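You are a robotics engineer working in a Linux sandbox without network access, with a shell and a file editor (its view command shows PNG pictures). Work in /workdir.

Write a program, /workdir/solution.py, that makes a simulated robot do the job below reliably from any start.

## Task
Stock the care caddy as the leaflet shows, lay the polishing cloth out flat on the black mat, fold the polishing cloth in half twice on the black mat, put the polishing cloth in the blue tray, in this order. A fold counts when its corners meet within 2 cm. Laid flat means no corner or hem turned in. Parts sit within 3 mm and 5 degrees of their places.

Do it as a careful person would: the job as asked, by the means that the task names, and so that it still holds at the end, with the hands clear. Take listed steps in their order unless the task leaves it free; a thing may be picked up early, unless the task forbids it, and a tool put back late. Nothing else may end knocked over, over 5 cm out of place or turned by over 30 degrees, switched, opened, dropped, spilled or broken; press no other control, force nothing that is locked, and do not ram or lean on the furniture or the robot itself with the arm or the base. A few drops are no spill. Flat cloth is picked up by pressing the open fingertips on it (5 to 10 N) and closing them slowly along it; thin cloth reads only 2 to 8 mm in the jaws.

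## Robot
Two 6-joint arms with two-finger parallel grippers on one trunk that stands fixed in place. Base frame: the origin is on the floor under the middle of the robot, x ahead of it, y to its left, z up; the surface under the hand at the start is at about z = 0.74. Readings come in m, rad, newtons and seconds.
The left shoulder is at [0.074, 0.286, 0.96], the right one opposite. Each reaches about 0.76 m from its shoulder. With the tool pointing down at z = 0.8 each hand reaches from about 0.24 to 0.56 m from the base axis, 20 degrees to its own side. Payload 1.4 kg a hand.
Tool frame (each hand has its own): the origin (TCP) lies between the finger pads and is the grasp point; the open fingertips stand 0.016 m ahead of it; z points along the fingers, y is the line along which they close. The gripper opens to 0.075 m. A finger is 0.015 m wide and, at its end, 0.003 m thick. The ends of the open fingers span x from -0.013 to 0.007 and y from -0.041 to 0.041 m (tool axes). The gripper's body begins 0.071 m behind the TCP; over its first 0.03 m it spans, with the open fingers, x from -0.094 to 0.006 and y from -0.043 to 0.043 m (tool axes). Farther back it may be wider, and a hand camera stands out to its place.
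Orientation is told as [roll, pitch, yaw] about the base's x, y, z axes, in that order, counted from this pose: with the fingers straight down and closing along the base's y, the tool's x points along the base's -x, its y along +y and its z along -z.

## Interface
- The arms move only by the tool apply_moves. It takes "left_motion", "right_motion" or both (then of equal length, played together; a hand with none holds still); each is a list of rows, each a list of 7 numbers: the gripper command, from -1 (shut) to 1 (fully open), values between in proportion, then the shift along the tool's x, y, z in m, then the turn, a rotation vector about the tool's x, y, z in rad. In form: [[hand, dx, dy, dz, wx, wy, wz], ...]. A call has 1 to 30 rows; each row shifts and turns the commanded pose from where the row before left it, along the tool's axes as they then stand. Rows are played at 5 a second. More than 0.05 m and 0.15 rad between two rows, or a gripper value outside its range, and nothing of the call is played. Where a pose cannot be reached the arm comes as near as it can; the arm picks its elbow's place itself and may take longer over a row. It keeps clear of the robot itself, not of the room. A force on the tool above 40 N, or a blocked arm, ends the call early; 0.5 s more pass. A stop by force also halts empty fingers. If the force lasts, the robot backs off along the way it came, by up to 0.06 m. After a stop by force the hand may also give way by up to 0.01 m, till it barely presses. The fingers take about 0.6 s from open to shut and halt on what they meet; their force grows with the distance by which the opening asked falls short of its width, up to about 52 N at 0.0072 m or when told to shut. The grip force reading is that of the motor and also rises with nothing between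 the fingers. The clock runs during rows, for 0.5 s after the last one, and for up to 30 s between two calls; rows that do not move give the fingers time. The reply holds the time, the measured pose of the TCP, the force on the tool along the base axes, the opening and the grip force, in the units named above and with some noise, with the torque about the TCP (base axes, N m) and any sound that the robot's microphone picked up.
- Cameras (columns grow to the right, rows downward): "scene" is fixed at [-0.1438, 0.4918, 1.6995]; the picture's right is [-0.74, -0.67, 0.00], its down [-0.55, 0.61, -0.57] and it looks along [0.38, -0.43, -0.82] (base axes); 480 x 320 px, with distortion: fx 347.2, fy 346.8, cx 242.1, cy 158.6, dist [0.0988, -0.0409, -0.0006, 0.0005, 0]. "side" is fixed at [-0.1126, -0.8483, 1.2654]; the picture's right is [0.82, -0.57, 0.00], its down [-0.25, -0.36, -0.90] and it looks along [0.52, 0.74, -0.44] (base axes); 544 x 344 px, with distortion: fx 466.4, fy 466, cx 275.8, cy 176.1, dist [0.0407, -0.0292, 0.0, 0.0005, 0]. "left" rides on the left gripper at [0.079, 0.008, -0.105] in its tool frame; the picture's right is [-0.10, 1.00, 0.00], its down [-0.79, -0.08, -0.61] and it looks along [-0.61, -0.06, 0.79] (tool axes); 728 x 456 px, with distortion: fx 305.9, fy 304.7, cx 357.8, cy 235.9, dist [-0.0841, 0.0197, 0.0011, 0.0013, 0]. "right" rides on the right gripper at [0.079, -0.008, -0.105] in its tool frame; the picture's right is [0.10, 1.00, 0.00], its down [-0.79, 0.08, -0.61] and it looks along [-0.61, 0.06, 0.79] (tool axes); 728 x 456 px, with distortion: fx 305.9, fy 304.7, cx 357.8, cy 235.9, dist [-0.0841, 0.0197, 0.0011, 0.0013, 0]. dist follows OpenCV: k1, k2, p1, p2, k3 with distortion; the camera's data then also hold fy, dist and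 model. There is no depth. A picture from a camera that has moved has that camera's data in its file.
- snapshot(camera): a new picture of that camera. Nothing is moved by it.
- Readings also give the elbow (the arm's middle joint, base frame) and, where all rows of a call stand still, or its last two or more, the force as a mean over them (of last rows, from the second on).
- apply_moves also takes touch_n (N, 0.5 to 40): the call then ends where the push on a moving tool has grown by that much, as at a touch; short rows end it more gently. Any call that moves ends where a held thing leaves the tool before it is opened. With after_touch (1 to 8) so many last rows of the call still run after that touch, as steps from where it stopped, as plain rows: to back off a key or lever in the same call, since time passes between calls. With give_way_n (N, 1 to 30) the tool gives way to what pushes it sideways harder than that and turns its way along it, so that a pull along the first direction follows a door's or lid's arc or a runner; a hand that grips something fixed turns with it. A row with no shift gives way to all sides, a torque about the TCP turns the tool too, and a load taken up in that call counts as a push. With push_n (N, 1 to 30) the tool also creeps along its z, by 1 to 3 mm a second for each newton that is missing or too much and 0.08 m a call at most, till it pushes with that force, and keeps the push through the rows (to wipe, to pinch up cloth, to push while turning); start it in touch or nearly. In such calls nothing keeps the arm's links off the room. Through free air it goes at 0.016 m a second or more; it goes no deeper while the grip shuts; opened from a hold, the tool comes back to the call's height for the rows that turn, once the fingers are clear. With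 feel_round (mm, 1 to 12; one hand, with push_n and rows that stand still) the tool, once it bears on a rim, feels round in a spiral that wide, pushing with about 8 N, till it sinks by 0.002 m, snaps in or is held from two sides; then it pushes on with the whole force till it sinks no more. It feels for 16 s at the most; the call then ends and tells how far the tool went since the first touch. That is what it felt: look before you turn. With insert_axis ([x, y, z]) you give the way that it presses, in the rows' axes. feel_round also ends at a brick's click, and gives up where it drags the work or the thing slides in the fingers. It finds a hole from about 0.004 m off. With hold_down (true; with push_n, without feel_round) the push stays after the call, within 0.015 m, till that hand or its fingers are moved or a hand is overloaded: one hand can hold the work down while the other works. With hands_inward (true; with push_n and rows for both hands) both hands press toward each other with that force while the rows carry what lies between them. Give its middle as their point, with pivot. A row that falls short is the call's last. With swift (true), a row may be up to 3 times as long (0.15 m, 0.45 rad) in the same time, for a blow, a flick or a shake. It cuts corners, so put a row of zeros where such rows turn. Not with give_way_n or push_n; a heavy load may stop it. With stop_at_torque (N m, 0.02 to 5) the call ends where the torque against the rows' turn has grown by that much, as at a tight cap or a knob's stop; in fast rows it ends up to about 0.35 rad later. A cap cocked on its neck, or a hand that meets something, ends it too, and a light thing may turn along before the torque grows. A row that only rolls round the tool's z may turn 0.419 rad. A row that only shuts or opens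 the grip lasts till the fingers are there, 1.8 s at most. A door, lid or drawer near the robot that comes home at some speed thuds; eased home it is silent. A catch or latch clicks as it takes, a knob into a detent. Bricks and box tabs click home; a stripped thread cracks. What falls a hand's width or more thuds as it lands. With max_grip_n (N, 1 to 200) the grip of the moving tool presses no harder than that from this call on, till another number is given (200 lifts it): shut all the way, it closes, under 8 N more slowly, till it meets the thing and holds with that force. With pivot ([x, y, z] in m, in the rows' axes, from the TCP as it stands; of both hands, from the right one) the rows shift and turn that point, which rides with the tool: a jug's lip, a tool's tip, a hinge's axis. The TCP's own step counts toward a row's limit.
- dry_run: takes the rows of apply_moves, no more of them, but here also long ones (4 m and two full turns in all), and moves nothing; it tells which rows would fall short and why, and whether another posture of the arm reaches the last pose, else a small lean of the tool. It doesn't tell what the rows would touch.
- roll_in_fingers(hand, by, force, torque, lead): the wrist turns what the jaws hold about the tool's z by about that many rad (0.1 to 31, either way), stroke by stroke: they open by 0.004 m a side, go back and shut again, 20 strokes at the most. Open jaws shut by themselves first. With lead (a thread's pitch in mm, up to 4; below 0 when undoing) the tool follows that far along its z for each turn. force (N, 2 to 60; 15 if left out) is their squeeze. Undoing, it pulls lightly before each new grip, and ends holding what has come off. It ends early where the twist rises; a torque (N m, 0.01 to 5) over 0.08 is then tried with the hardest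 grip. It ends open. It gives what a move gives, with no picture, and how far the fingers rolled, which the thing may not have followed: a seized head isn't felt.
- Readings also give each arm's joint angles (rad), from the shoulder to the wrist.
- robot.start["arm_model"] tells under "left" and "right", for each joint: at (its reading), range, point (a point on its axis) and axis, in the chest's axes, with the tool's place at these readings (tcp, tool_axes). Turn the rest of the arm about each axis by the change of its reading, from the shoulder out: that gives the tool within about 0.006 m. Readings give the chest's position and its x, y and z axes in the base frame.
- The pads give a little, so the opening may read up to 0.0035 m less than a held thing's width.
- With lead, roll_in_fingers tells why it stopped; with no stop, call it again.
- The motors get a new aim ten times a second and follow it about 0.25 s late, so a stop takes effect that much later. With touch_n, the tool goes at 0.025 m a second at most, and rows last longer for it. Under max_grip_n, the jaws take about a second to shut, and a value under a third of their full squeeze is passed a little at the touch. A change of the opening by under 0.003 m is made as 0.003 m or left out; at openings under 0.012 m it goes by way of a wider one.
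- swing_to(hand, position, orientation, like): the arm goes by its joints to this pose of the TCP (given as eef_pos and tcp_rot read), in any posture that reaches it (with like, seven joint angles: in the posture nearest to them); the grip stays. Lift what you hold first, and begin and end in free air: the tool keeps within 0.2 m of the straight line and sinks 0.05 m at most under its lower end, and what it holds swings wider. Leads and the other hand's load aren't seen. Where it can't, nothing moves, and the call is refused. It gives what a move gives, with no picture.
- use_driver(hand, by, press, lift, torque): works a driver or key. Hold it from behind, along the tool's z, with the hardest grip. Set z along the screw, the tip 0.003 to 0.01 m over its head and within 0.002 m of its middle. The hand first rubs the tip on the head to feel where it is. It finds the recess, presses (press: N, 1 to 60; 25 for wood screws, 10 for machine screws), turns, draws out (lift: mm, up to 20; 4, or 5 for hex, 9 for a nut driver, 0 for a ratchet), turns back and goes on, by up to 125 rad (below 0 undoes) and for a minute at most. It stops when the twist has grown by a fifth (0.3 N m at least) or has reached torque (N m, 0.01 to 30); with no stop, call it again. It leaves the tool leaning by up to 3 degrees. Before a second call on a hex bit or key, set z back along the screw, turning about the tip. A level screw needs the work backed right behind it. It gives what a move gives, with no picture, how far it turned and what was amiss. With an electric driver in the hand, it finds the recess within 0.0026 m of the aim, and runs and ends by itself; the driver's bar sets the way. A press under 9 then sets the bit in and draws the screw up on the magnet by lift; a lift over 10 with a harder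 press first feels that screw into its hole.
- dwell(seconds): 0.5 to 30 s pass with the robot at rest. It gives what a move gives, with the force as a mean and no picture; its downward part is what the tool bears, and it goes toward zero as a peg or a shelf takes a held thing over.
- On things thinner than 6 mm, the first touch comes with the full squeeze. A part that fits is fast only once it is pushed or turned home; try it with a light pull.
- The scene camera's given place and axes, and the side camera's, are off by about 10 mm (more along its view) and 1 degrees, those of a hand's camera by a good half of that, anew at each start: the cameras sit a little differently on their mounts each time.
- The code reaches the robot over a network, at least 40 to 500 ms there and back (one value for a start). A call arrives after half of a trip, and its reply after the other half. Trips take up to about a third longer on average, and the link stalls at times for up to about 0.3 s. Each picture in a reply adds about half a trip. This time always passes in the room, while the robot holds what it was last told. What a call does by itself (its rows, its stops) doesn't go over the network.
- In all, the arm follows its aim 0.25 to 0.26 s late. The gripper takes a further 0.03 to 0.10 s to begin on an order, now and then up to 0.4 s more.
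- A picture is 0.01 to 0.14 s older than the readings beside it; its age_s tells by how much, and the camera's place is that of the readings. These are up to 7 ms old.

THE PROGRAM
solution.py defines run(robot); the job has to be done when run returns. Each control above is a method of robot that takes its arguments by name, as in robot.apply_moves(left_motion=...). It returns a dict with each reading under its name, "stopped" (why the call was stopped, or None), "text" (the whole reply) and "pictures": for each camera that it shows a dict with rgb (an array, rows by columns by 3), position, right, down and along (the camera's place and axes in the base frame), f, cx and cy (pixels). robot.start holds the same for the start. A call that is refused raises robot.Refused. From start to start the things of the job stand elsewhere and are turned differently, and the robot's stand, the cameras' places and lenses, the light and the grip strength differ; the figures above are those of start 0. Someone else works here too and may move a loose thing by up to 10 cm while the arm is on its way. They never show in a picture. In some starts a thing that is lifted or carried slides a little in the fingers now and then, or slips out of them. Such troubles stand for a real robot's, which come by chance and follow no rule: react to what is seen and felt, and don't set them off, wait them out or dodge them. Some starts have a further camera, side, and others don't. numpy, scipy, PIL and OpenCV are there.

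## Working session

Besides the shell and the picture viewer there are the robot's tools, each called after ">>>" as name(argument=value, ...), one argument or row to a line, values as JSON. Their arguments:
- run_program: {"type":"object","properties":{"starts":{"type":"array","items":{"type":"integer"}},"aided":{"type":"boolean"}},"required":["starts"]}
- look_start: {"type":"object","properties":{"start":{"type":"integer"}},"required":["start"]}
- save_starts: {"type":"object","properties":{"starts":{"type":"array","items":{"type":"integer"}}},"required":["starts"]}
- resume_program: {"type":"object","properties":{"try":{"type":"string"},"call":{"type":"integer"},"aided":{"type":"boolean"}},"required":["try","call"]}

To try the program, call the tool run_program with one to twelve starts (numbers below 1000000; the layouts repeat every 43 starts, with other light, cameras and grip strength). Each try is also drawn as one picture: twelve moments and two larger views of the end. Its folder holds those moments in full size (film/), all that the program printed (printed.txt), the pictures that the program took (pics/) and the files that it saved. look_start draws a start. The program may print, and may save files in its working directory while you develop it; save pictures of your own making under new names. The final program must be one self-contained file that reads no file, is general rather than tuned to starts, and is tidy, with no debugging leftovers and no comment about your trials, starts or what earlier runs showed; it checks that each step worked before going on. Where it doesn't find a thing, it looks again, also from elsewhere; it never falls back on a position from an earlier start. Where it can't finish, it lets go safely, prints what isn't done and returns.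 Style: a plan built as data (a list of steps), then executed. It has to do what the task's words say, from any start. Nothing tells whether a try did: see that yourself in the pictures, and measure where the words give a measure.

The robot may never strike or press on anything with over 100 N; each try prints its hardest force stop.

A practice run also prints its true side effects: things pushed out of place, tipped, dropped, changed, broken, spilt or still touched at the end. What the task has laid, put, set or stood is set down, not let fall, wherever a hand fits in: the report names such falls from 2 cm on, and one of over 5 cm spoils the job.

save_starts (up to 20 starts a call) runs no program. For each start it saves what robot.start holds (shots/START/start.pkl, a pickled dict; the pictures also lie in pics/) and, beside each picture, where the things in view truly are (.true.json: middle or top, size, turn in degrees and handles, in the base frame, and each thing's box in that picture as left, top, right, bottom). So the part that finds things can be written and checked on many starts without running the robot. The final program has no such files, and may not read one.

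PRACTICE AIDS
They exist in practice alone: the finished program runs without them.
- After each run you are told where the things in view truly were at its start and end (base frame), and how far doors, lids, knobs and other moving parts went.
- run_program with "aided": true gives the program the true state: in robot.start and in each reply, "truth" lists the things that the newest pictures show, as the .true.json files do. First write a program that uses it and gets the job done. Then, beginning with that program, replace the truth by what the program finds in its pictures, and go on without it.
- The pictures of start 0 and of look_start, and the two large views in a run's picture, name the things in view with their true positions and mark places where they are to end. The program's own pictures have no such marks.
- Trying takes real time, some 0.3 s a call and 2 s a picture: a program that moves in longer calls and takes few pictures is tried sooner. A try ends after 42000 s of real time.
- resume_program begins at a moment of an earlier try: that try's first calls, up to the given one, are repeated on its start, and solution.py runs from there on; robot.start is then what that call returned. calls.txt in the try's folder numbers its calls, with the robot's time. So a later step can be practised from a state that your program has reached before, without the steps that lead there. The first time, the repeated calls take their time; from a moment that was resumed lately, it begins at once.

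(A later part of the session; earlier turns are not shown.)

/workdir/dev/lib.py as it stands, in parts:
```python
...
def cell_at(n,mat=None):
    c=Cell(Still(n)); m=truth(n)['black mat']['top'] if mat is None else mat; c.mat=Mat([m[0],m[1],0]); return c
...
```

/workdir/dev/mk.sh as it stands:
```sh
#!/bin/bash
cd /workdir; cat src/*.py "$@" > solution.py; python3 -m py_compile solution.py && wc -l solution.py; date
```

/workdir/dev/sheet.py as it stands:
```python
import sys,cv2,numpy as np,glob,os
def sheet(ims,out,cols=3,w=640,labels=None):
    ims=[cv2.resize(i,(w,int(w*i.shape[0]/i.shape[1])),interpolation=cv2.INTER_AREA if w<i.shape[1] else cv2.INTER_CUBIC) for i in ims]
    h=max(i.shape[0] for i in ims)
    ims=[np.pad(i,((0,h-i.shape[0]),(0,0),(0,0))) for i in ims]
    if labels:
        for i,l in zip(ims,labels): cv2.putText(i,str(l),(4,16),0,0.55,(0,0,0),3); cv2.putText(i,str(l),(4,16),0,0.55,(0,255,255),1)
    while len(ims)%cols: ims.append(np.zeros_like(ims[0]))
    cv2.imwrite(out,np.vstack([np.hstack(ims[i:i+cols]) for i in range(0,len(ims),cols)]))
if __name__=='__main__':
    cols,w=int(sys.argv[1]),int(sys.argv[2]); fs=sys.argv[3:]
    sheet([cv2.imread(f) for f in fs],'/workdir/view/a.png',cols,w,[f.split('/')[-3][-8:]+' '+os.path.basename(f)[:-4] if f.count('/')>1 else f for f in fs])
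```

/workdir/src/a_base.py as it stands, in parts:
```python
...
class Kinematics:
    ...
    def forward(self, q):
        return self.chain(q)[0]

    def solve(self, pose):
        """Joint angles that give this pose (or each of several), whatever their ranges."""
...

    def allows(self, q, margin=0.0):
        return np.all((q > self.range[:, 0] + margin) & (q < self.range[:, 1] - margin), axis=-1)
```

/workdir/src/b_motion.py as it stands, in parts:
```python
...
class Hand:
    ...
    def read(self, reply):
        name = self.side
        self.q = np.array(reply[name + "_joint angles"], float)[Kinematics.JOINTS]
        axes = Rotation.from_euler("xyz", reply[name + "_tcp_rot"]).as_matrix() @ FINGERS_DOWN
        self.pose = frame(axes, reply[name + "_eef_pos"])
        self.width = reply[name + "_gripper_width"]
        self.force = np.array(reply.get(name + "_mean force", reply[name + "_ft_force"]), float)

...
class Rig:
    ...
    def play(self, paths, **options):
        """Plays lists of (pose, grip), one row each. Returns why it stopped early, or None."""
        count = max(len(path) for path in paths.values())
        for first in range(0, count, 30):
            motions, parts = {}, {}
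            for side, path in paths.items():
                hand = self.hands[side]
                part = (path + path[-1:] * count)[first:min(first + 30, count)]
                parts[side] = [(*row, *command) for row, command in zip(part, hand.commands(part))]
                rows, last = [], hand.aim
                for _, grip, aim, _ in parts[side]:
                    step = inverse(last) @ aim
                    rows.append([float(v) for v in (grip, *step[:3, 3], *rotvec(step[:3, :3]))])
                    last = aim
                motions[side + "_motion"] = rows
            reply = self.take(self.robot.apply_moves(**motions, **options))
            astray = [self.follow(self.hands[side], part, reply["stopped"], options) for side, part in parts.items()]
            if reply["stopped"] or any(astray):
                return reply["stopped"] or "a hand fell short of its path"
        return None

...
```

```bash
cd /workdir && cat src/c_view.py src/g_cloth_sight.py src/e_calibration.py
```

```text
class View:
    """A picture with its lens, and the camera's pose (right, down, along) in the base frame."""

    def __init__(self, picture):
        self.rgb = np.ascontiguousarray(picture["rgb"], np.uint8)
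        self.height, self.width = self.rgb.shape[:2]
        self.focal = np.array([picture["f"], picture.get("fy", picture["f"])], float)
        self.centre = np.array([picture["cx"], picture["cy"]], float)
        self.dist = np.array(picture.get("dist", np.zeros(5)), float)
        axes = np.column_stack([picture["right"], picture["down"], picture["along"]])
        self.told = frame(Rotation.from_matrix(axes).as_matrix(), picture["position"])
        self.pose = self.told.copy()
        self.hidden = np.zeros((self.height, self.width), bool)
        self.images = {}

    def cached(self, convert):
        if convert not in self.images:
            self.images[convert] = convert(self.rgb)
        return self.images[convert]

    def lens(self, local):
        """Pixels of points given in the camera's own axes; nan where they are far out of sight."""
        depth = np.maximum(local[..., 2], 1e-6)
        x, y = local[..., 0] / depth, local[..., 1] / depth
        r2 = x * x + y * y
        k1, k2, p1, p2, k3 = self.dist
        gain = np.where(r2 < 4.0, 1 + r2 * (k1 + r2 * (k2 + r2 * k3)), np.nan)
        u = x * gain + 2 * p1 * x * y + p2 * (r2 + 2 * x * x)
        v = y * gain + p1 * (r2 + 2 * y * y) + 2 * p2 * x * y
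        return np.stack([u, v], -1) * self.focal + self.centre

    def project(self, points, pose=None):
        return self.lens(apply(inverse(self.pose if pose is None else pose), points))

    def local_rays(self, pixels):
        matrix = np.array([[self.focal[0], 0, self.centre[0]], [0, self.focal[1], self.centre[1]], [0, 0, 1]])
        pixels = np.asarray(pixels, float)
        flat = cv2.undistortPointsIter(pixels.reshape(-1, 1, 2), matrix, self.dist, None, None,
                                       (cv2.TERM_CRITERIA_COUNT, 20, 0)).reshape(pixels.shape)
        return np.concatenate([flat, np.ones_like(flat[..., :1])], -1)

    def rays(self, pixels):
        return self.local_rays(pixels) @ self.pose[:3, :3].T

    def on_plane(self, pixels, z):
        rays, eye = self.rays(pixels), self.pose[:3, 3]
        return eye + rays * ((z - eye[2]) / np.minimum(rays[..., 2:], -1e-6))

    def hide_balls(self, middles, radii):
        mask = np.zeros(self.hidden.shape, np.uint8)
        local = apply(inverse(self.pose), middles)
        for point, pixel, radius in zip(local, self.lens(local), radii):
            if np.isfinite(pixel).all():
                size = self.focal[0] * radius * np.linalg.norm(point) / point[2] ** 2
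                cv2.circle(mask, (round(pixel[0]), round(pixel[1])), round(size) + 3, 1, -1)
        self.hidden = self.hidden | (mask > 0)

    def covered_by(self, points, grow=0):
        """Mask of the pixels that a convex solid with these corners covers."""
        mask = np.zeros(self.hidden.shape, np.uint8)
        pixels = self.project(points)
        pixels = pixels[np.isfinite(pixels).all(axis=1)]
        if len(pixels) > 2:
            hull = cv2.convexHull(np.round(pixels).astype(np.int32))
            cv2.polylines(cv2.fillConvexPoly(mask, hull, 1), [hull], True, 1, 2 * grow + 1)
        return mask > 0

    def inside(self, pixels, margin=0):
        u, v = pixels[..., 0], pixels[..., 1]
        return (u >= margin) & (v >= margin) & (u <= self.width - 1 - margin) & (v <= self.height - 1 - margin)


def sample(image, pixels):
    """The image's values at these pixels (rows by columns by 2); zero outside."""
    pixels = np.nan_to_num(pixels, nan=-9.0).astype(np.float32)
    return cv2.remap(image, pixels[..., 0], pixels[..., 1], cv2.INTER_LINEAR, borderValue=0)


def log_colours(rgb, blur=0.8):
    return np.log(cv2.GaussianBlur(rgb.astype(np.float32), (0, 0), blur) + 8.0)


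def greenness(rgb, blur=0.8):
    logs = log_colours(rgb, blur)
    return logs[..., 1] - 0.5 * (logs[..., 0] + logs[..., 2])


def along_line(a, b, count):
    return np.asarray(a, float) + np.outer((np.arange(count) + 0.5) / count, np.subtract(b, a))


def picture_normals(project, points, tangents, outward):
    """Pixels of outline points, and unit normals there that point the way of outward."""
    pixels = project(points)
    ahead = project(points + 1e-4 * tangents) - pixels
    normals = ahead[:, ::-1] * [1, -1] / np.maximum(np.linalg.norm(ahead, axis=1, keepdims=True), 1e-12)
    flip = np.sum(normals * (project(points + 1e-4 * outward) - pixels), axis=1) < 0
    return pixels, np.where(flip[:, None], -normals, normals)


def profiles(image, pixels, normals, reach):
    """Values along each normal, from -reach to reach pixels, smoothed along the outline."""
    line = pixels[:, None] + np.arange(-reach, reach + 1)[None, :, None] * normals[:, None]
    beside = (normals[:, ::-1] * [1, -1])[:, None]
    return sum(sample(image, line + k * beside) for k in (-1.5, 0, 1.5)) / 3


def peaks(score):
    """Offset from the middle column of each row's highest value, to a fraction, and that value."""
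    rows = np.arange(len(score))
    best = np.argmax(score[:, 1:-1], axis=1) + 1
    before, top, after = score[rows, best - 1], score[rows, best], score[rows, best + 1]
    fraction = 0.5 * (after - before) / np.maximum(2 * top - before - after, 1e-9)
    real = (top >= before) & (top >= after)
    return best + np.clip(fraction, -0.5, 0.5) - (score.shape[1] - 1) / 2, np.where(real, top, 0.0)


def fit(residuals, guess, spread, scale=1.0, rounds=6):
    """Least squares that shrugs off outliers; the unknowns are held near zero by their spread."""
    x, spread = np.array(guess, float), np.asarray(spread, float)
    for _ in range(rounds):
        now = np.nan_to_num(residuals(x), nan=99.0)
        columns = [np.nan_to_num(residuals(x + 1e-6 * e), nan=99.0) - now for e in np.eye(len(x))]
        jacobian = np.array(columns).T * 1e6 * spread
        step = np.zeros(len(x))
        for _ in range(5):
            weighted = jacobian.T / (scale ** 2 + (now + jacobian @ step) ** 2)
            step = -np.linalg.solve(weighted @ jacobian + np.eye(len(x)), weighted @ now + x / spread)
        x += step * spread
        if np.abs(step).max() < 1e-3:
            break
    return x


# A finger's corners as (tool x, distance outward from its inner face, tool z).
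FINGER_TIP = np.array([[0.007, 0.0, 0.016], [0.007, 0.002, 0.016], [0.007, 0.0065, -0.011],
                       [-0.004, 0.0, 0.017], [-0.004, 0.002, 0.017], [-0.025, 0.0, -0.011], [-0.025, 0.0065, -0.011]])
FINGER_ROOT = np.array([[0.007, 0.0, -0.011], [0.007, 0.0065, -0.011], [-0.025, 0.0, -0.011], [-0.025, 0.0065, -0.011],
                        [0.007, 0.023, -0.047], [0.008, 0.023, -0.07], [0.008, 0.0, -0.07],
                        [-0.068, 0.0, -0.07], [-0.068, 0.023, -0.07]])
GRIPPER_BODY = np.array([[x, y, z] for x in (0.008, -0.094) for y in (-0.043, 0.043) for z in (-0.062, -0.11)])


def finger_points(shape, width, sign):
    return shape * [1, sign, 1] + [0, sign * width / 2, 0]


def gripper_mask(view, mount, width, grow=4):
    """Pixels in which a hand's camera sees its own gripper."""
    mask = np.zeros((view.height, view.width), np.uint8)
    solids = [finger_points(shape, width, sign) for shape in (FINGER_TIP, FINGER_ROOT) for sign in (-1, 1)]
    for solid in solids + [GRIPPER_BODY]:
        local = apply(inverse(mount), solid)
        pixels = np.nan_to_num(view.lens(local), nan=2000.0)
        cv2.fillConvexPoly(mask, cv2.convexHull(np.round(pixels).astype(np.int32)), 1)
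    return cv2.dilate(mask, cv2.getStructuringElement(cv2.MORPH_ELLIPSE, (2 * grow + 1,) * 2)) > 0


def finger_outline():
    """Points on the outline of the open fingers, with tangents and outward directions (tool axes)."""
    lines = [([0.007, 0.002, 0.016], [0.007, 0.0065, -0.011], [0, 1, 0], 12),
             ([0.007, 0.0065, -0.011], [0.007, 0.02, -0.04], [0, 1, 0], 8),
             ([0.007, 0.0, 0.016], [0.007, 0.002, 0.016], [0, 0, 1], 6),
             ([0.007, 0.0, 0.016], [-0.004, 0.0, 0.017], [0, -1, 0], 6),
             ([-0.004, 0.0, 0.017], [-0.03, 0.0, -0.0205], [0, -1, 0], 12)]
    points, tangents, outward = [], [], []
    for sign in (-1, 1):
        for a, b, out, count in lines:
            a, b = finger_points(np.array([a, b]), OPEN_WIDTH, sign)
            points.append(along_line(a, b, count))
            tangents += [unit(b - a)] * count
            outward += [np.multiply(out, [1, sign, 1])] * count
    return np.vstack(points), np.array(tangents), np.array(outward, float)


def find_mount(views, told):
    """The camera's true pose on its hand, from the dark outline of the open fingers in its pictures."""
    view = views[0]
    light = np.max([log_colours(v.rgb).max(axis=2) for v in views], axis=0)
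    points, tangents, outward = finger_outline()
    _, normals = picture_normals(lambda p: view.project(p, told), points, tangents, outward)
    across, deep = np.arange(-0.018, 0.0181, 0.0012), np.arange(-0.036, 0.0361, 0.003)
    shifts = np.stack(np.meshgrid(across, across, deep), -1).reshape(-1, 3)
    pixels = view.lens(apply(inverse(told), points)[None] - shifts[:, None])
    soft = cv2.GaussianBlur(light, (0, 0), 1.2)
    contrast = np.clip(sample(soft, pixels + 3 * normals) - sample(soft, pixels - 2 * normals), -0.5, 0.5)
    six = np.r_[shifts[np.argmax(contrast.sum(axis=1))], 0, 0, 0]
    for reach in (5, 3):
        pixels, normals = picture_normals(lambda p: view.project(p, told @ nudge(six)), points, tangents, outward)
        offset, strength = peaks(np.gradient(profiles(np.exp(light / 2), pixels, normals, reach), axis=1))
        seen, keep = pixels + offset[:, None] * normals, strength > 0.2
        six = fit(lambda x: np.sum((view.project(points, told @ nudge(x)) - seen) * normals, axis=1)[keep],
                  six, [0.03] * 3 + [0.004] * 3, scale=0.7)
    return told @ nudge(six)


class Tip:
    """A pointed place on the cloth's outline."""

    def __init__(self, point, inward, angle, blunt, arms):
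        self.point, self.inward, self.angle, self.blunt, self.arms = point, inward, angle, blunt, arms


class Footprint:
    """The cloth as seen from above, put together from pictures."""

    STEP = 0.001

    def __init__(self, views, centre, half, z, things=()):
        self.grid = level_grid([*centre[:2], 0], (half, half), self.STEP, z)
        self.z = z
        lowest = np.full(self.grid.shape[:2], np.inf, np.float32)
        for view in views:
            pixels = view.project(self.grid)
            hidden = np.any([view.hidden] + [view.covered_by(thing.corners(), 4) for thing in things], axis=0)
            seen = sample((~hidden).astype(np.float32), pixels) > 0.99
            lowest = np.where(seen, np.minimum(lowest, sample(view.cached(clothiness), pixels)), lowest)
        self.known = np.isfinite(lowest)
        self.values = np.where(self.known, lowest, 0).astype(np.float32)
        mask = cv2.morphologyEx((self.values > 1).astype(np.uint8), cv2.MORPH_OPEN, np.ones((2, 2), np.uint8))
        count, labels, stats, middles = cv2.connectedComponentsWithStats(mask)
        self.area, self.outline = 0.0, np.zeros((0, 3))
        if count > 1:
            self.mask = ndimage.binary_fill_holes(labels == 1 + np.argmax(stats[1:, cv2.CC_STAT_AREA]))
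            self.area = self.mask.sum() * self.STEP ** 2
            self.middle = self.grid[self.mask].mean(axis=0)
            self.trace()

    def trace(self):
        """The outline, anticlockwise at even steps, and which of its points are truly the cloth's edge."""
        contour = max(cv2.findContours(self.mask.astype(np.uint8), cv2.RETR_EXTERNAL, cv2.CHAIN_APPROX_NONE)[0], key=len)[:, 0]
        free = ndimage.binary_erosion(self.known, iterations=3)[contour[:, 1], contour[:, 0]]
        points = ndimage.gaussian_filter1d(self.grid[contour[:, 1], contour[:, 0]], 1.0, axis=0, mode="wrap")
        if np.cross(points - self.middle, np.roll(points, -1, axis=0) - self.middle)[:, 2].sum() < 0:
            points, free = points[::-1], free[::-1]
        run = np.r_[0, np.cumsum(np.linalg.norm(np.diff(points, axis=0, append=points[:1]), axis=1))]
        at = np.arange(0, run[-1], self.STEP)
        self.outline = np.column_stack([np.interp(at, run, np.r_[column, column[0]]) for column in points.T])
        self.free = np.interp(at, run, np.r_[free, free[0]]) > 0.99

    def straight_run(self, index, way, tolerance=0.004):
        """How far the outline runs straight on from a point."""
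        count = len(self.outline)
        best = 0.0
        for length in range(20, min(320, count // 2), 5):
            piece = self.outline[(index + way * np.arange(3, length)) % count, :2]
            off = (piece - piece[0]) @ (unit(piece[-1] - piece[0])[::-1] * [1, -1])
            if np.ptp(off) > tolerance + 0.02 * length * self.STEP:
                break
            best = length * self.STEP
        return best

    def tips(self, span=22, widest=2.3):
        count = len(self.outline)
        if count < 6 * span:
            return []
        back, ahead = (np.roll(self.outline, k, axis=0) - self.outline for k in (span, -span))
        angles = np.arctan2(np.cross(ahead, back)[:, 2], np.sum(ahead * back, axis=1)) % (2 * math.pi)
        sharpest = angles == ndimage.minimum_filter1d(angles, 2 * span + 1, mode="wrap")
        clear = ndimage.minimum_filter1d(self.free, span + 1, mode="wrap")
        found = []
        for i in np.flatnonzero(sharpest & clear & (angles < widest)):
            inward, angle = unit(unit(back[i]) + unit(ahead[i])), angles[i]
            around = (i + np.arange(-8, 9)) % count
            i = around[np.argmin(self.outline[around] @ inward)]
            short = [unit(self.outline[(i + k) % count] - self.outline[i]) for k in (-6, 6)]
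            blunt = math.acos(np.clip(short[0] @ short[1], -1, 1))
            found.append(Tip(self.outline[i], inward, angle, blunt, [self.straight_run(i, way) for way in (-1, 1)]))
        return found


def clothiness(rgb):
    """Over 1 where the picture shows the yellow cloth."""
    yellow = yellowness(rgb)
    logs = log_colours(rgb)
    tint = np.median(np.append(yellow[(np.abs(yellow) < 0.25) & (np.abs(greenness(rgb)) < 0.1)], 0.0))
    glare = np.clip((np.exp(logs[..., :2].min(axis=2)) - 215) / 30, 0, 1)
    needed = 0.30 - 0.24 * glare
    return (np.minimum((yellow - tint) / needed, 3) * (logs[..., 0] > logs[..., 1] - 0.1)).astype(np.float32)


class ArmModel:
    """Where a hand and its camera truly are: joint offsets, sag and the camera's seat, learnt from pictures."""

    SPREAD = np.array([0.02, 0.04, 0.05, 0.05, 0.04, 0.05, 0.0015, 0.0015, 0.002] + [0.0005] * 3 + [0.01] * 3)
    USUAL_SAG = np.array([0.001, 0.0015, 0.004])
    PLAY = np.array([0.0015] * 3 + [0.004] * 3)

    def __init__(self, hand, first_view):
        self.hand, self.arm = hand, hand.arm
        self.told_mount = inverse(self.arm.first) @ first_view.told
        self.finger_mount = find_mount([first_view], self.told_mount)
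        self.errors = np.zeros(len(self.SPREAD))

    def loads(self, q):
        """Weight's torque on the shoulder, the elbow and the wrist."""
        tool, points, axes = self.arm.chain(q)
        masses = [(1.2, (points[1] + points[2]) / 2), (1.0, (points[2] + points[3]) / 2),
                  (0.4, points[4]), (0.9, (points[5] + tool[:3, 3]) / 2)]
        return np.array([sum(axes[j] @ np.cross(at - points[j], [0, 0, -9.81 * mass]) for mass, at in masses[j - 1:])
                         for j in (1, 2, 3)])

    def bend(self, loads, errors):
        return errors[:6] + np.r_[0, (self.USUAL_SAG + errors[6:9]) * loads, 0, 0]

    def mount(self, errors=None):
        tips = frame(np.eye(3), FINGER_TIP[0])
        return tips @ nudge((self.errors if errors is None else errors)[9:]) @ inverse(tips) @ self.finger_mount

    def true_pose(self, read, q):
        return self.arm.forward(q + self.bend(self.loads(q), self.errors)) @ inverse(self.arm.forward(q)) @ read

    def now(self):
        return self.true_pose(self.hand.pose, self.hand.q)

    def reading_for(self, pose):
        """The pose to command so that the hand truly stands at this one."""
        q = self.arm.solve(pose)
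        q = q - self.bend(self.loads(q), self.errors)
        return self.arm.forward(np.clip(q, self.arm.range[:, 0] + 0.01, self.arm.range[:, 1] - 0.01))

    def allows(self, q):
        return self.arm.allows(q - self.errors[:6], 0.06)

    def settle(self, view):
        """Gives a picture of this hand's camera its best known pose."""
        view.tool = self.true_pose(view.read, view.q)
        view.mount = self.mount()
        view.pose = view.tool @ view.mount

    def adopt(self, view):
        view.side, view.q, view.opening = self.hand.side, self.hand.q.copy(), self.hand.width
        view.read = view.told @ inverse(self.told_mount)
        view.hidden = gripper_mask(view, self.finger_mount, view.opening)
        self.settle(view)
        return view


class Calibration:
    """Both arms' errors and the landmarks' places, fitted to all sightings so far."""

    def __init__(self, rig):
        start = rig.robot.start["pictures"]
        self.arms = {side: ArmModel(rig.hands[side], View(start[side])) for side in SIDES}
        self.sightings = []

    def note(self, view, landmark, six, information, place):
        """Keeps where the camera stood towards a landmark; the joints' play limits how much that counts."""
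        model = self.arms[view.side]
        limited = information - information @ np.linalg.solve(np.diag(model.PLAY ** -2) + information, information)
        values, vectors = np.linalg.eigh(limited)
        self.sightings.append(dict(
            side=view.side, landmark=landmark, q=view.q, loads=model.loads(view.q),
            rest=inverse(model.arm.forward(view.q)) @ view.read, mount=view.mount,
            camera=inverse(level_frame(place)) @ view.tool @ nudge(six) @ view.mount,
            weight=(vectors * np.sqrt(np.maximum(values, 0))).T))

    def refit(self):
        landmarks = list({id(s["landmark"]): s["landmark"] for s in self.sightings}.values())
        size = len(ArmModel.SPREAD)
        first = {side: i * size for i, side in enumerate(SIDES)}
        places = np.array([landmark.place for landmark in landmarks])
        known = {}

        def misses(x):
            rows = []
            for i, s in enumerate(self.sightings):
                model, errors = self.arms[s["side"]], x[first[s["side"]]:][:size]
                n = landmarks.index(s["landmark"])
                place = places[n] + x[2 * size + 3 * n:][:3]
                key = (i, errors.tobytes(), place.tobytes())
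                if key not in known:
                    camera = model.arm.forward(s["q"] + model.bend(s["loads"], errors)) @ s["rest"] @ model.mount(errors)
                    miss = s["mount"] @ inverse(level_frame(place) @ s["camera"]) @ camera @ inverse(s["mount"])
                    known[key] = s["weight"] @ np.r_[miss[:3, 3], cv2.Rodrigues(miss[:3, :3])[0].ravel()]
                rows.append(known[key])
            return np.concatenate(rows) / 2

        guess = np.r_[self.arms["left"].errors, self.arms["right"].errors, np.zeros(places.size)]
        spread = np.r_[ArmModel.SPREAD, ArmModel.SPREAD, np.full(places.size, 0.1)]
        x = fit(lambda x: 4 * misses(x), guess, spread * 1.0, scale=2.0, rounds=3)
        for side in SIDES:
            self.arms[side].errors = x[first[side]:][:size]
        for landmark, place in zip(landmarks, places + x[2 * size:].reshape(-1, 3)):
            landmark.place = place
        return misses(x) * 2
```

```bash
cd /workdir && cat src/d_landmarks.py dev/fake.py dev/lib.py
```

```text
MAT_HALF = np.array([0.185, 0.19])
CADDY_HALF = np.array([0.068, 0.088])
CADDY_Z = 0.766
# The leaflet's plan: each part's hole as (x, y, radius) from the caddy's middle, x away from the robot.
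HOLES = {"floor oil bottle": (0.028, 0.045, 0.020), "beeswax jar": (0.028, -0.032, 0.028),
         "felt buffer": (-0.036, 0.054, 0.023), "light stain pot": (-0.040, -0.008, 0.016),
         "dark stain pot": (-0.040, -0.060, 0.016)}


def circle(count):
    angles = np.linspace(0, 2 * math.pi, count, endpoint=False)
    return np.column_stack([np.cos(angles), np.sin(angles), np.zeros(count)])


def rectangle(half, z, count):
    """Points round a level rectangle, with tangents and outward directions."""
    corners = np.column_stack([np.array([[1, 1], [-1, 1], [-1, -1], [1, -1]]) * half, np.full(4, z)])
    sides = list(zip(corners, np.roll(corners, -1, axis=0)))
    tangents = np.repeat([unit(b - a) for a, b in sides], count, axis=0)
    return np.vstack([along_line(a, b, count) for a, b in sides]), tangents, np.cross(tangents, UP)


def level_frame(place):
    return frame(rot([0, 0, place[2]]), [place[0], place[1], 0])


def level_grid(place, half, step, z):
    """A grid on a level plane round a place (x, y, turn); rows run along its x."""
    x, y = np.meshgrid(*[np.arange(-round(h / step), round(h / step) + 1) * step for h in half], indexing="ij")
    return apply(level_frame(place), np.stack([x, y, np.full_like(x, z)], -1))


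def woodiness(rgb):
    logs = log_colours(rgb, 1.0)
    return logs[..., 0] - 0.5 * (logs[..., 1] + logs[..., 2])


class Mat:
    """The black mat: dull inside, green all round."""

    half, z = MAT_HALF, MAT_Z

    def __init__(self, place):
        self.place = np.array(place, float)

    def outline(self, eye):
        points, tangents, outward = rectangle(self.half, self.z, 45)
        points[np.sum((eye - points) * outward, axis=1) > 0, 2] = TABLE_Z
        return points, tangents, outward

    def edges(self, view, pixels, normals, reach):
        green = profiles(view.cached(greenness), pixels, normals, reach)
        rise = np.gradient(ndimage.gaussian_filter1d(green, 1.5 if reach > 4 else 0.6, axis=1), axis=1)
        tinted = np.abs(profiles(view.cached(yellowness), pixels, normals, reach)) > 0.45
        return rise * ~ndimage.maximum_filter1d(tinted, 7, axis=1) / (0.01 if reach > 4 else 0.014)


class Caddy:
    """The wooden caddy: its top face is redder than its holes, its sides and the table."""

    half, z = CADDY_HALF, CADDY_Z

    def __init__(self, place):
        self.place = np.array(place, float)
        self.empty = set(HOLES)

    def outline(self, eye):
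        pieces = [rectangle(self.half, self.z, 20)]
        ring = circle(20)
        for name in sorted(self.empty):
            x, y, radius = HOLES[name]
            pieces.append(([x, y, self.z] + radius * ring, np.cross(ring, UP), -ring))
        return [np.vstack(column) for column in zip(*pieces)]

    def edges(self, view, pixels, normals, reach):
        red = profiles(view.cached(red_root), pixels, normals, reach)
        return -np.gradient(ndimage.gaussian_filter1d(red, 1.0 if reach > 4 else 0.3, axis=1), axis=1) / 0.16


def yellowness(rgb):
    logs = log_colours(rgb)
    return 0.5 * (logs[..., 0] + logs[..., 1]) - logs[..., 2]


def red_root(rgb):
    return np.sqrt(cv2.GaussianBlur(rgb[..., 0].astype(np.float32), (0, 0), 0.7))


def match_rectangle(view, image, half, z, centre, window, turns, cap, gap):
    """Best place of a rectangle outside of which the image is higher; returns its score and (x, y, turn)."""
    step = gap / 2
    hx, hy = np.round(half / step).astype(int)
    known = (~view.hidden).astype(np.float32)
    best = (0.0, None)
    for turn in turns:
        grid = level_grid([*centre, turn], half + window + gap, step, z)
        pixels = view.project(grid)
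        values, seen = sample(image, pixels), sample(known, pixels) > 0.99
        total = 0.0
        for axis, (reach, length) in enumerate([(hx, hy), (hy, hx)]):
            rise = (np.roll(values, -2, axis) - np.roll(values, 2, axis)) * np.roll(seen, 2, axis) * np.roll(seen, -2, axis)
            rise = ndimage.uniform_filter1d(np.clip(rise / cap, -1, 1), 2 * length + 1, axis=1 - axis, mode="constant")
            rise = ndimage.uniform_filter1d(rise, 3, axis=axis)
            total = total + np.roll(rise, -reach, axis) - np.roll(rise, reach, axis)
        inner = (slice(hx + 2, -hx - 2), slice(hy + 2, -hy - 2))
        at = np.unravel_index(np.argmax(total[inner]), total[inner].shape)
        if total[inner][at] > best[0]:
            best = (float(total[inner][at]), np.r_[grid[inner][at][:2], turn])
    return best


def sight(view, landmark, place, reaches, spread):
    """Shifts the hand (tool axes) till the landmark's outline lies on the picture's edges.

    Returns the shift, what the picture tells about it (an information matrix) and the share of points that fit."""
    level = level_frame(place)
    free = (~view.hidden).astype(np.float32)
    six = np.zeros(6)
    for reach in reaches:
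        camera = view.tool @ nudge(six) @ view.mount
        points, tangents, outward = landmark.outline(apply(inverse(level), camera[:3, 3]))
        pixels, normals = picture_normals(lambda p: view.project(apply(level, p), camera), points, tangents, outward)
        keep = view.inside(pixels, 3) & (sample(free, pixels[None])[0] > 0.99)
        if keep.sum() < 15:
            return None
        points, pixels, normals = apply(level, points[keep]), pixels[keep], normals[keep]
        clear = ndimage.minimum_filter1d(profiles(free, pixels, normals, reach) > 0.99, 5, axis=1)
        offset, strength = peaks(landmark.edges(view, pixels, normals, reach) * clear)
        strong = strength > 1
        if strong.sum() < 15:
            return None
        points, normals, seen = points[strong], normals[strong], (pixels + offset[:, None] * normals)[strong]

        def misses(x):
            return np.sum((view.project(points, view.tool @ nudge(x) @ view.mount) - seen) * normals, axis=1)

        six = fit(misses, six, spread, scale=max(0.6, reach / 5), rounds=3)
    now = misses(six)
    good = np.abs(now) < 1.2
    jacobian = np.array([misses(six + 1e-6 * e) - now for e in np.eye(6)]).T[good] * 1e6
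    return six, jacobian.T @ jacobian, good.sum() / keep.sum()
"""kinematic stand-in for the robot, to catch slips in the code before a real run"""
import sys,pickle,json,glob,os,numpy as np,importlib.util
s=int(sys.argv[1]); os.makedirs(f'/tmp/fake/start{s}',exist_ok=True); os.chdir(f'/tmp/fake/start{s}')
sp=importlib.util.spec_from_file_location('solution','/workdir/solution.py'); S=importlib.util.module_from_spec(sp); sys.modules['solution']=S; sp.loader.exec_module(S)
st=pickle.load(open(f'/workdir/shots/{s}/start.pkl','rb')); th={}
for f in glob.glob(f'/workdir/shots/{s}/pics/*.true.json'):
    for t in json.load(open(f))['things']: th[t['name']]=t
st['truth']=list(th.values())
class R:
    Refused=RuntimeError; start=st
    def __init__(s):
        s.K={k:S.Kinematics(st,k) for k in S.SIDES}; s.p={k:s.K[k].first for k in S.SIDES}; s.q={k:s.K[k].solve(s.p[k]) for k in S.SIDES}; s.r=dict(st); s.t=0
    def apply_moves(s,**kw):
        for k in S.SIDES:
            for row in kw.get(k+'_motion',[]):
                assert np.linalg.norm(row[1:4])<=0.05 and np.linalg.norm(row[4:])<=0.15 and abs(row[0])<=1,row
                s.p[k]=s.p[k]@S.nudge(np.array(row[1:])); q=s.K[k].solve(s.p[k])
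                if not s.K[k].allows(q): print('unreachable row',k,s.p[k][:3,3].round(2))
                else: s.q[k]=q
                s.r[k+'_gripper_width']=max(0.003,(row[0]+1)/2*0.075)
            s.r[k+'_eef_pos']=s.p[k][:3,3]; s.r[k+'_tcp_rot']=S.Rotation.from_matrix(s.p[k][:3,:3]@S.FINGERS_DOWN).as_euler('xyz'); s.r[k+'_joint angles']=np.insert(s.q[k],2,0)
        s.t+=0.6+0.2*max(len(v) for k,v in kw.items() if 'motion' in k); s.r['t']=round(s.t,1); s.r.pop('arm_model',None)
        return dict(s.r)
    def snapshot(s,camera):
        pic=dict(st['pictures'].get(camera,st['pictures']['scene']))
        if camera in S.SIDES:
            v=S.View(pic); v.pose=s.p[camera]@S.inverse(s.K[camera].first)@v.told
            pic.update(position=v.pose[:3,3],right=v.pose[:3,0],down=v.pose[:3,1],along=v.pose[:3,2])
            if not hasattr(s,'rays'): s.rays=v.local_rays(np.stack(np.meshgrid(np.arange(v.width),np.arange(v.height)),-1))
            r=s.rays@v.pose[:3,:3].T; P=v.pose[:3,3]+r*((0.744-v.pose[2,3])/np.minimum(r[...,2:],-1e-6))
            im=np.zeros((v.height,v.width,3),np.uint8); im[:]=(110,150,120); m=np.array(th['black mat']['top'])
            im[(abs(P-m)[...,:2]<S.MAT_HALF).all(-1)]=(110,110,115)
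            if S._STATE.get('tag')!='survey':
                im[(abs(P-m)[...,:2]<0.125).all(-1)]=(240,200,90); im[(abs(P-th['polishing cloth']['centre'])[...,:2]<0.06).all(-1)]=(240,200,90)
            pic['rgb']=im
        return dict(pictures={camera:pic},stopped=None)
    def dry_run(s,**kw): return dict(text='all rows can be reached')
S.run(R()); print(open('log.txt').read()[-int(sys.argv[2]) if len(sys.argv)>2 else -1200:])
import sys,pickle,glob,json,os
_ns={}
for f in sorted(glob.glob('/workdir/src/*.py')): exec(compile(open(f).read(),f,'exec'),globals())
sys.path.insert(0,'/workdir/dev')
from sheet import sheet
np.set_printoptions(precision=4,suppress=True,linewidth=160)
def start(s): return pickle.load(open(f'/workdir/shots/{s}/start.pkl','rb'))
def truth(s):
    th={}
    for f in glob.glob(f'/workdir/shots/{s}/pics/*.true.json'):
        for t in json.load(open(f))['things']: th[t['name']]=t
    return th
STARTS=sorted(int(x) for x in os.listdir('/workdir/shots'))
def zoom(im,x0,y0,x1,y1,k=3,step=20,gain=1.0):
    c=cv2.resize(np.clip(im[y0:y1,x0:x1]*gain,0,255).astype(np.uint8),None,fx=k,fy=k,interpolation=cv2.INTER_CUBIC)
    for x in range(-(-x0//step)*step,x1,step):
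        X=int((x-x0+.5)*k); cv2.line(c,(X,0),(X,8),(0,0,255)); cv2.putText(c,str(x),(X-12,20),0,0.38,(0,0,255))
        for y in range(-(-y0//step)*step,y1,step): cv2.circle(c,(X,int((y-y0+.5)*k)),1,(0,0,255),-1)
    for y in range(-(-y0//step)*step,y1,step):
        Y=int((y-y0+.5)*k); cv2.putText(c,str(y),(0,Y+4),0,0.38,(0,0,255))
    return c
def load_view(f):
    d=pickle.load(open(f,'rb')); v=View.__new__(View); v.__dict__.update(d); v.images={}
    v.rgb=cv2.imdecode(d['png'],1); v.hidden=np.unpackbits(d['hid'])[:v.height*v.width].reshape(v.height,v.width)>0
    return v
def views(run,tag=None):
    vs=[load_view(f) for f in sorted(glob.glob(f'{run}/views/*.pkl'))]
    return [v for v in vs if tag is None or str(v.tag).startswith(tag)]
def marked(v):
    im=v.rgb[...,::-1].copy(); c=v.truth.get('polishing cloth')
    if c:
        for i,p in enumerate(v.project(np.array(c['own_corners']))):
            if np.isfinite(p).all() and abs(p).max()<3000: cv2.circle(im,tuple(np.round(p).astype(int)),7,[(0,0,255),(255,0,0),(255,0,255),(255,255,0)][i],2)
    return im
def ortho(vs,centre,half=0.27,z=MAT_Z+0.003,step=0.001):
    g=level_grid([*centre[:2],0],(half,half),step,z); acc=np.zeros(g.shape,np.float32); best=np.full(g.shape[:2],-9.0)
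    for v in vs:
        px=v.project(g); ok=sample((~v.hidden).astype(np.float32),px)>.99
        d=g-v.pose[:3,3]; sc=np.where(ok,-np.linalg.norm(d[...,:2],axis=2),-9); up=sc>best
        acc[up]=sample(v.rgb,px)[up]; best=np.maximum(best,sc)
    return acc[...,::-1].astype(np.uint8).copy(),g
def drawtop(vs,centre,half=0.27,z=MAT_Z+0.003,tips=True):
    im,g=ortho(vs,centre,half,z); P=lambda p:(int(round((p[1]-g[0,0,1])/.001)),int(round((p[0]-g[0,0,0])/.001)))
    f=Footprint(vs,centre,half,z)
    if tips:
        for t in f.tips(): cv2.line(im,P(t.point),P(t.point-0.015*t.inward),(0,0,255),2)
    for i,p in enumerate(vs[0].truth['polishing cloth']['own_corners']): cv2.circle(im,P(p),6,[(0,0,255),(255,0,0),(255,0,255),(255,255,0)][i],2)
    return im[::-1,::-1].copy()
def show(ims,cols=3,w=640,labels=None): sheet(ims,'/workdir/view/a.png',cols,w,labels)
class Still:
    Refused=RuntimeError
    def __init__(s,n): s.start=start(n)
def cell_at(n,mat=None):
    c=Cell(Still(n)); m=truth(n)['black mat']['top'] if mat is None else mat; c.mat=Mat([m[0],m[1],0]); return c
def virtual(c,side,pose,width,otherpose=None):
    v=View(c.rig.robot.start['pictures'][side]); v.pose=pose@c.arms[side].mount(); v.hidden=gripper_mask(v,c.arms[side].finger_mount,width)
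    if otherpose is not None: v.hide_balls(*c.balls(SIDES[1-SIDES.index(side)],otherpose,width))
    return v
```

```bash
cd /workdir && python3 - <<'E'
import re
p='src/a_base.py'; s=open(p).read()
s=s.replace('''    def allows(self, q, margin=0.0):
        return np.all((q > self.range[:, 0] + margin) & (q < self.range[:, 1] - margin), axis=-1)
''','''    def allows(self, q, margin=0.0):
        return np.all((q > self.range[:, 0] + margin) & (q < self.range[:, 1] - margin), axis=-1)

    def nearest(self, pose):
        """The pose itself, or the one at which the joints come to their ends."""
        q = self.solve(pose)
        return pose if self.allows(q, 0.012) else self.forward(np.clip(q, self.range[:, 0] + 0.012, self.range[:, 1] - 0.012))
''')
open(p,'w').write(s)
p='src/b_motion.py'; s=open(p).read()
s=s.replace('''                part = (path + path[-1:] * count)[first:min(first + 30, count)]
''','''                part = [(hand.arm.nearest(pose), grip) for pose, grip in (path + path[-1:] * count)[first:min(first + 30, count)]]
''')
open(p,'w').write(s)
E
dev/mk.sh dev/hooks.py dev/x_common.py dev/x_cloth4.py && for s in 0 5 10; do ./py dev/fake.py $s 500; done
```

```text
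1487 solution.py
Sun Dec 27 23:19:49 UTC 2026
unreachable row left [ 0.35 -0.11  0.77]
unreachable row left [ 0.35 -0.11  0.77]
unreachable row left [ 0.34 -0.09  0.77]
unreachable row left [ 0.32 -0.08  0.77]
unreachable row left [ 0.31 -0.06  0.77]
d L [ 0.351 -0.088  0.749] 0.003 R [ 0.27  -0.386  0.978] 0.075 K [[0.502,0.348,0.741],[0.568,0.28,0.741],[0.49,0.31,0.763],[0.569,0.472,0.741]] 0.2
[50 t70.0 r4] let_go -> None L [ 0.305 -0.059  0.739] 0.045 R [ 0.27  -0.386  0.978] 0.075 K [[0.502,0.348,0.741],[0.568,0.28,0.741],[0.49,0.31,0.763],[0.569,0.472,0.741]] 0.2
[53 t73.0 r4] OVER area 0.0620 L [0.27  0.155 0.989] 0.075 R [ 0.271 -0.084  0.989] 0.075 K [[0.502,0.348,0.741],[0.568,0.28,0.741],[0.49,0.31,0.763],[0.569,0.472,0.741]] 0.2

unreachable row left [0.46 0.03 0.8 ]
unreachable row left [0.46 0.03 0.8 ]
unreachable row left [0.46 0.03 0.8 ]
unreachable row left [0.46 0.03 0.8 ]
unreachable row left [0.46 0.03 0.8 ]
unreachable row left [0.46 0.03 0.8 ]
el({side: raised(pose @ frame(np.eye(3), [0, 0, -0.045]), 0.02) for side, pose in poses.items()},
    ~~~~~~~~~~~^^^^^^^^^^^^^^^^^^^^^^^^^^^^^^^^^^^^^^^^^^^^^^^^^^^^^^^^^^^^^^^^^^^^^^^^^^^^^^^^^^^^^^^^^^^^^^^
                dict.fromkeys(poses, self.WIDTH), rest=1)
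                ^^^^^^^^^^^^^^^^^^^^^^^^^^^^^^^^^^^^^^^^^
  File "/workdir/solution.py", line 958, in travel
    raise Trouble("a hand could not get to where it was sent")
solution.Trouble: a hand could not get to where it was sent


unreachable row right [ 0.55 -0.23  0.83]
unreachable row right [ 0.55 -0.23  0.83]
unreachable row right [ 0.54 -0.22  0.8 ]
unreachable row right [ 0.44 -0.    0.76]
unreachable row right [ 0.41 -0.01  0.73]
unreachable row right [ 0.41 -0.01  0.73]
unreachable row right [ 0.4  -0.03  0.73]
unreachable row right [ 0.38 -0.04  0.73]
 [0.266 0.306 0.977] 0.075 R [0.444 0.003 0.748] 0.003 K [[0.564,0.253,0.741],[0.574,0.16,0.741],[0.548,0.187,0.785],[0.707,0.316,0.741]] 0.24
[50 t68.8 r4] let_go -> None L [0.266 0.306 0.977] 0.075 R [ 0.366 -0.033  0.717] 0.035 K [[0.564,0.253,0.741],[0.574,0.16,0.741],[0.548,0.187,0.785],[0.707,0.316,0.741]] 0.24
[53 t72.0 r4] OVER area 0.0602 L [ 0.37  -0.002  0.987] 0.075 R [ 0.367 -0.239  0.988] 0.075 K [[0.564,0.253,0.741],[0.574,0.16,0.741],[0.548,0.187,0.785],[0.707,0.316,0.741]] 0.24
```

```bash
cd /workdir && sed -i "s/print('unreachable row',k,s.p\[k\]\[:3,3\].round(2))/print('unreachable row',k,s.p[k][:3,3].round(3),q.round(2),S._STATE['calls'])/" dev/fake.py && for s in 0 5 10; do ./py dev/fake.py $s 10 | head -8; done; ./py - <<'E'
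from lib import *
c=cell_at(0); print(c.hands['left'].arm.range)
E
```

```text
unreachable row left [ 0.349 -0.105  0.773] [0.88 1.35 0.49 1.33 1.57 0.88] 48
unreachable row left [ 0.349 -0.105  0.773] [0.88 1.35 0.49 1.33 1.57 0.88] 48
unreachable row left [ 0.336 -0.091  0.77 ] [0.88 1.36 0.49 1.4  1.57 0.89] 49
unreachable row left [ 0.324 -0.077  0.768] [0.89 1.37 0.49 1.47 1.57 0.89] 49
unreachable row left [ 0.312 -0.064  0.768] [0.89 1.39 0.49 1.54 1.57 0.89] 49
741]] 0.2

unreachable row left [0.463 0.029 0.802] [ 0.66  1.3   0.48  1.43  1.58 -0.89] 27
unreachable row left [0.463 0.029 0.802] [ 0.66  1.3   0.48  1.43  1.58 -0.89] 27
unreachable row left [0.463 0.029 0.802] [ 0.66  1.3   0.48  1.43  1.58 -0.89] 28
unreachable row left [0.463 0.029 0.802] [ 0.66  1.3   0.48  1.43  1.58 -0.89] 28
unreachable row left [0.463 0.029 0.802] [ 0.66  1.3   0.48  1.43  1.58 -0.89] 29
unreachable row left [0.463 0.029 0.802] [ 0.66  1.3   0.48  1.43  1.58 -0.89] 29
was sent

unreachable row right [ 0.55  -0.232  0.826] [0.07 1.24 0.49 1.41 1.56 0.86] 27
unreachable row right [ 0.55  -0.232  0.826] [0.07 1.24 0.49 1.41 1.56 0.86] 27
unreachable row right [ 0.538 -0.221  0.801] [0.09 1.3  0.47 1.43 1.57 0.88] 32
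unreachable row right [ 0.439 -0.     0.756] [0.61 1.38 0.5  1.32 1.57 0.62] 48
unreachable row right [ 0.414 -0.014  0.732] [0.62 1.44 0.5  1.38 1.57 0.63] 48
unreachable row right [ 0.414 -0.014  0.732] [0.62 1.44 0.5  1.38 1.57 0.63] 48
unreachable row right [ 0.395 -0.027  0.731] [0.62 1.46 0.5  1.46 1.56 0.63] 49
unreachable row right [ 0.38  -0.036  0.734] [0.62 1.47 0.5  1.53 1.56 0.63] 49
[[-2.5831  3.0194]
 [-1.5359  2.0595]
 [ 0.5     3.0543]
 [-1.5359  1.5359]
 [ 0.0349  3.1067]
 [-2.0595  2.0595]]
```

```bash
cd /workdir && python3 - <<'E'
p='dev/fake.py'; s=open(p).read()
s=s.replace("s.r=dict(st); s.t=0","s.r=dict(st); s.t=0\n        for k in S.SIDES: s.K[k].range[2,0]=0.38")
open(p,'w').write(s)
E
for s in 0 5 10 7; do ./py dev/fake.py $s 300 | head -8; done
```

```text
9] 0.045 R [ 0.27  -0.386  0.978] 0.075 K [[0.502,0.348,0.741],[0.568,0.28,0.741],[0.49,0.31,0.763],[0.569,0.472,0.741]] 0.2
[53 t73.0 r4] OVER area 0.0620 L [0.27  0.155 0.989] 0.075 R [ 0.271 -0.084  0.989] 0.075 K [[0.502,0.348,0.741],[0.568,0.28,0.741],[0.49,0.31,0.763],[0.569,0.472,0.741]] 0.2

^^^^^^^^
                dict.fromkeys(poses, self.WIDTH), rest=1)
                ^^^^^^^^^^^^^^^^^^^^^^^^^^^^^^^^^^^^^^^^^
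  File "/workdir/solution.py", line 958, in travel
    raise Trouble("a hand could not get to where it was sent")
solution.Trouble: a hand could not get to where it was sent


R [ 0.369 -0.034  0.717] 0.035 K [[0.564,0.253,0.741],[0.574,0.16,0.741],[0.548,0.187,0.785],[0.707,0.316,0.741]] 0.24
[53 t72.0 r3] OVER area 0.0602 L [ 0.37  -0.002  0.987] 0.075 R [ 0.367 -0.239  0.988] 0.075 K [[0.564,0.253,0.741],[0.574,0.16,0.741],[0.548,0.187,0.785],[0.707,0.316,0.741]] 0.24

.035 R [ 0.27  -0.386  0.978] 0.075 K [[0.504,0.431,0.741],[0.512,0.325,0.741],[0.478,0.382,0.77],[0.638,0.52,0.746]] 0.21
[53 t70.8 r4] OVER area 0.0618 L [0.271 0.154 0.989] 0.075 R [ 0.273 -0.084  0.989] 0.075 K [[0.504,0.431,0.741],[0.512,0.325,0.741],[0.478,0.382,0.77],[0.638,0.52,0.746]] 0.21
```

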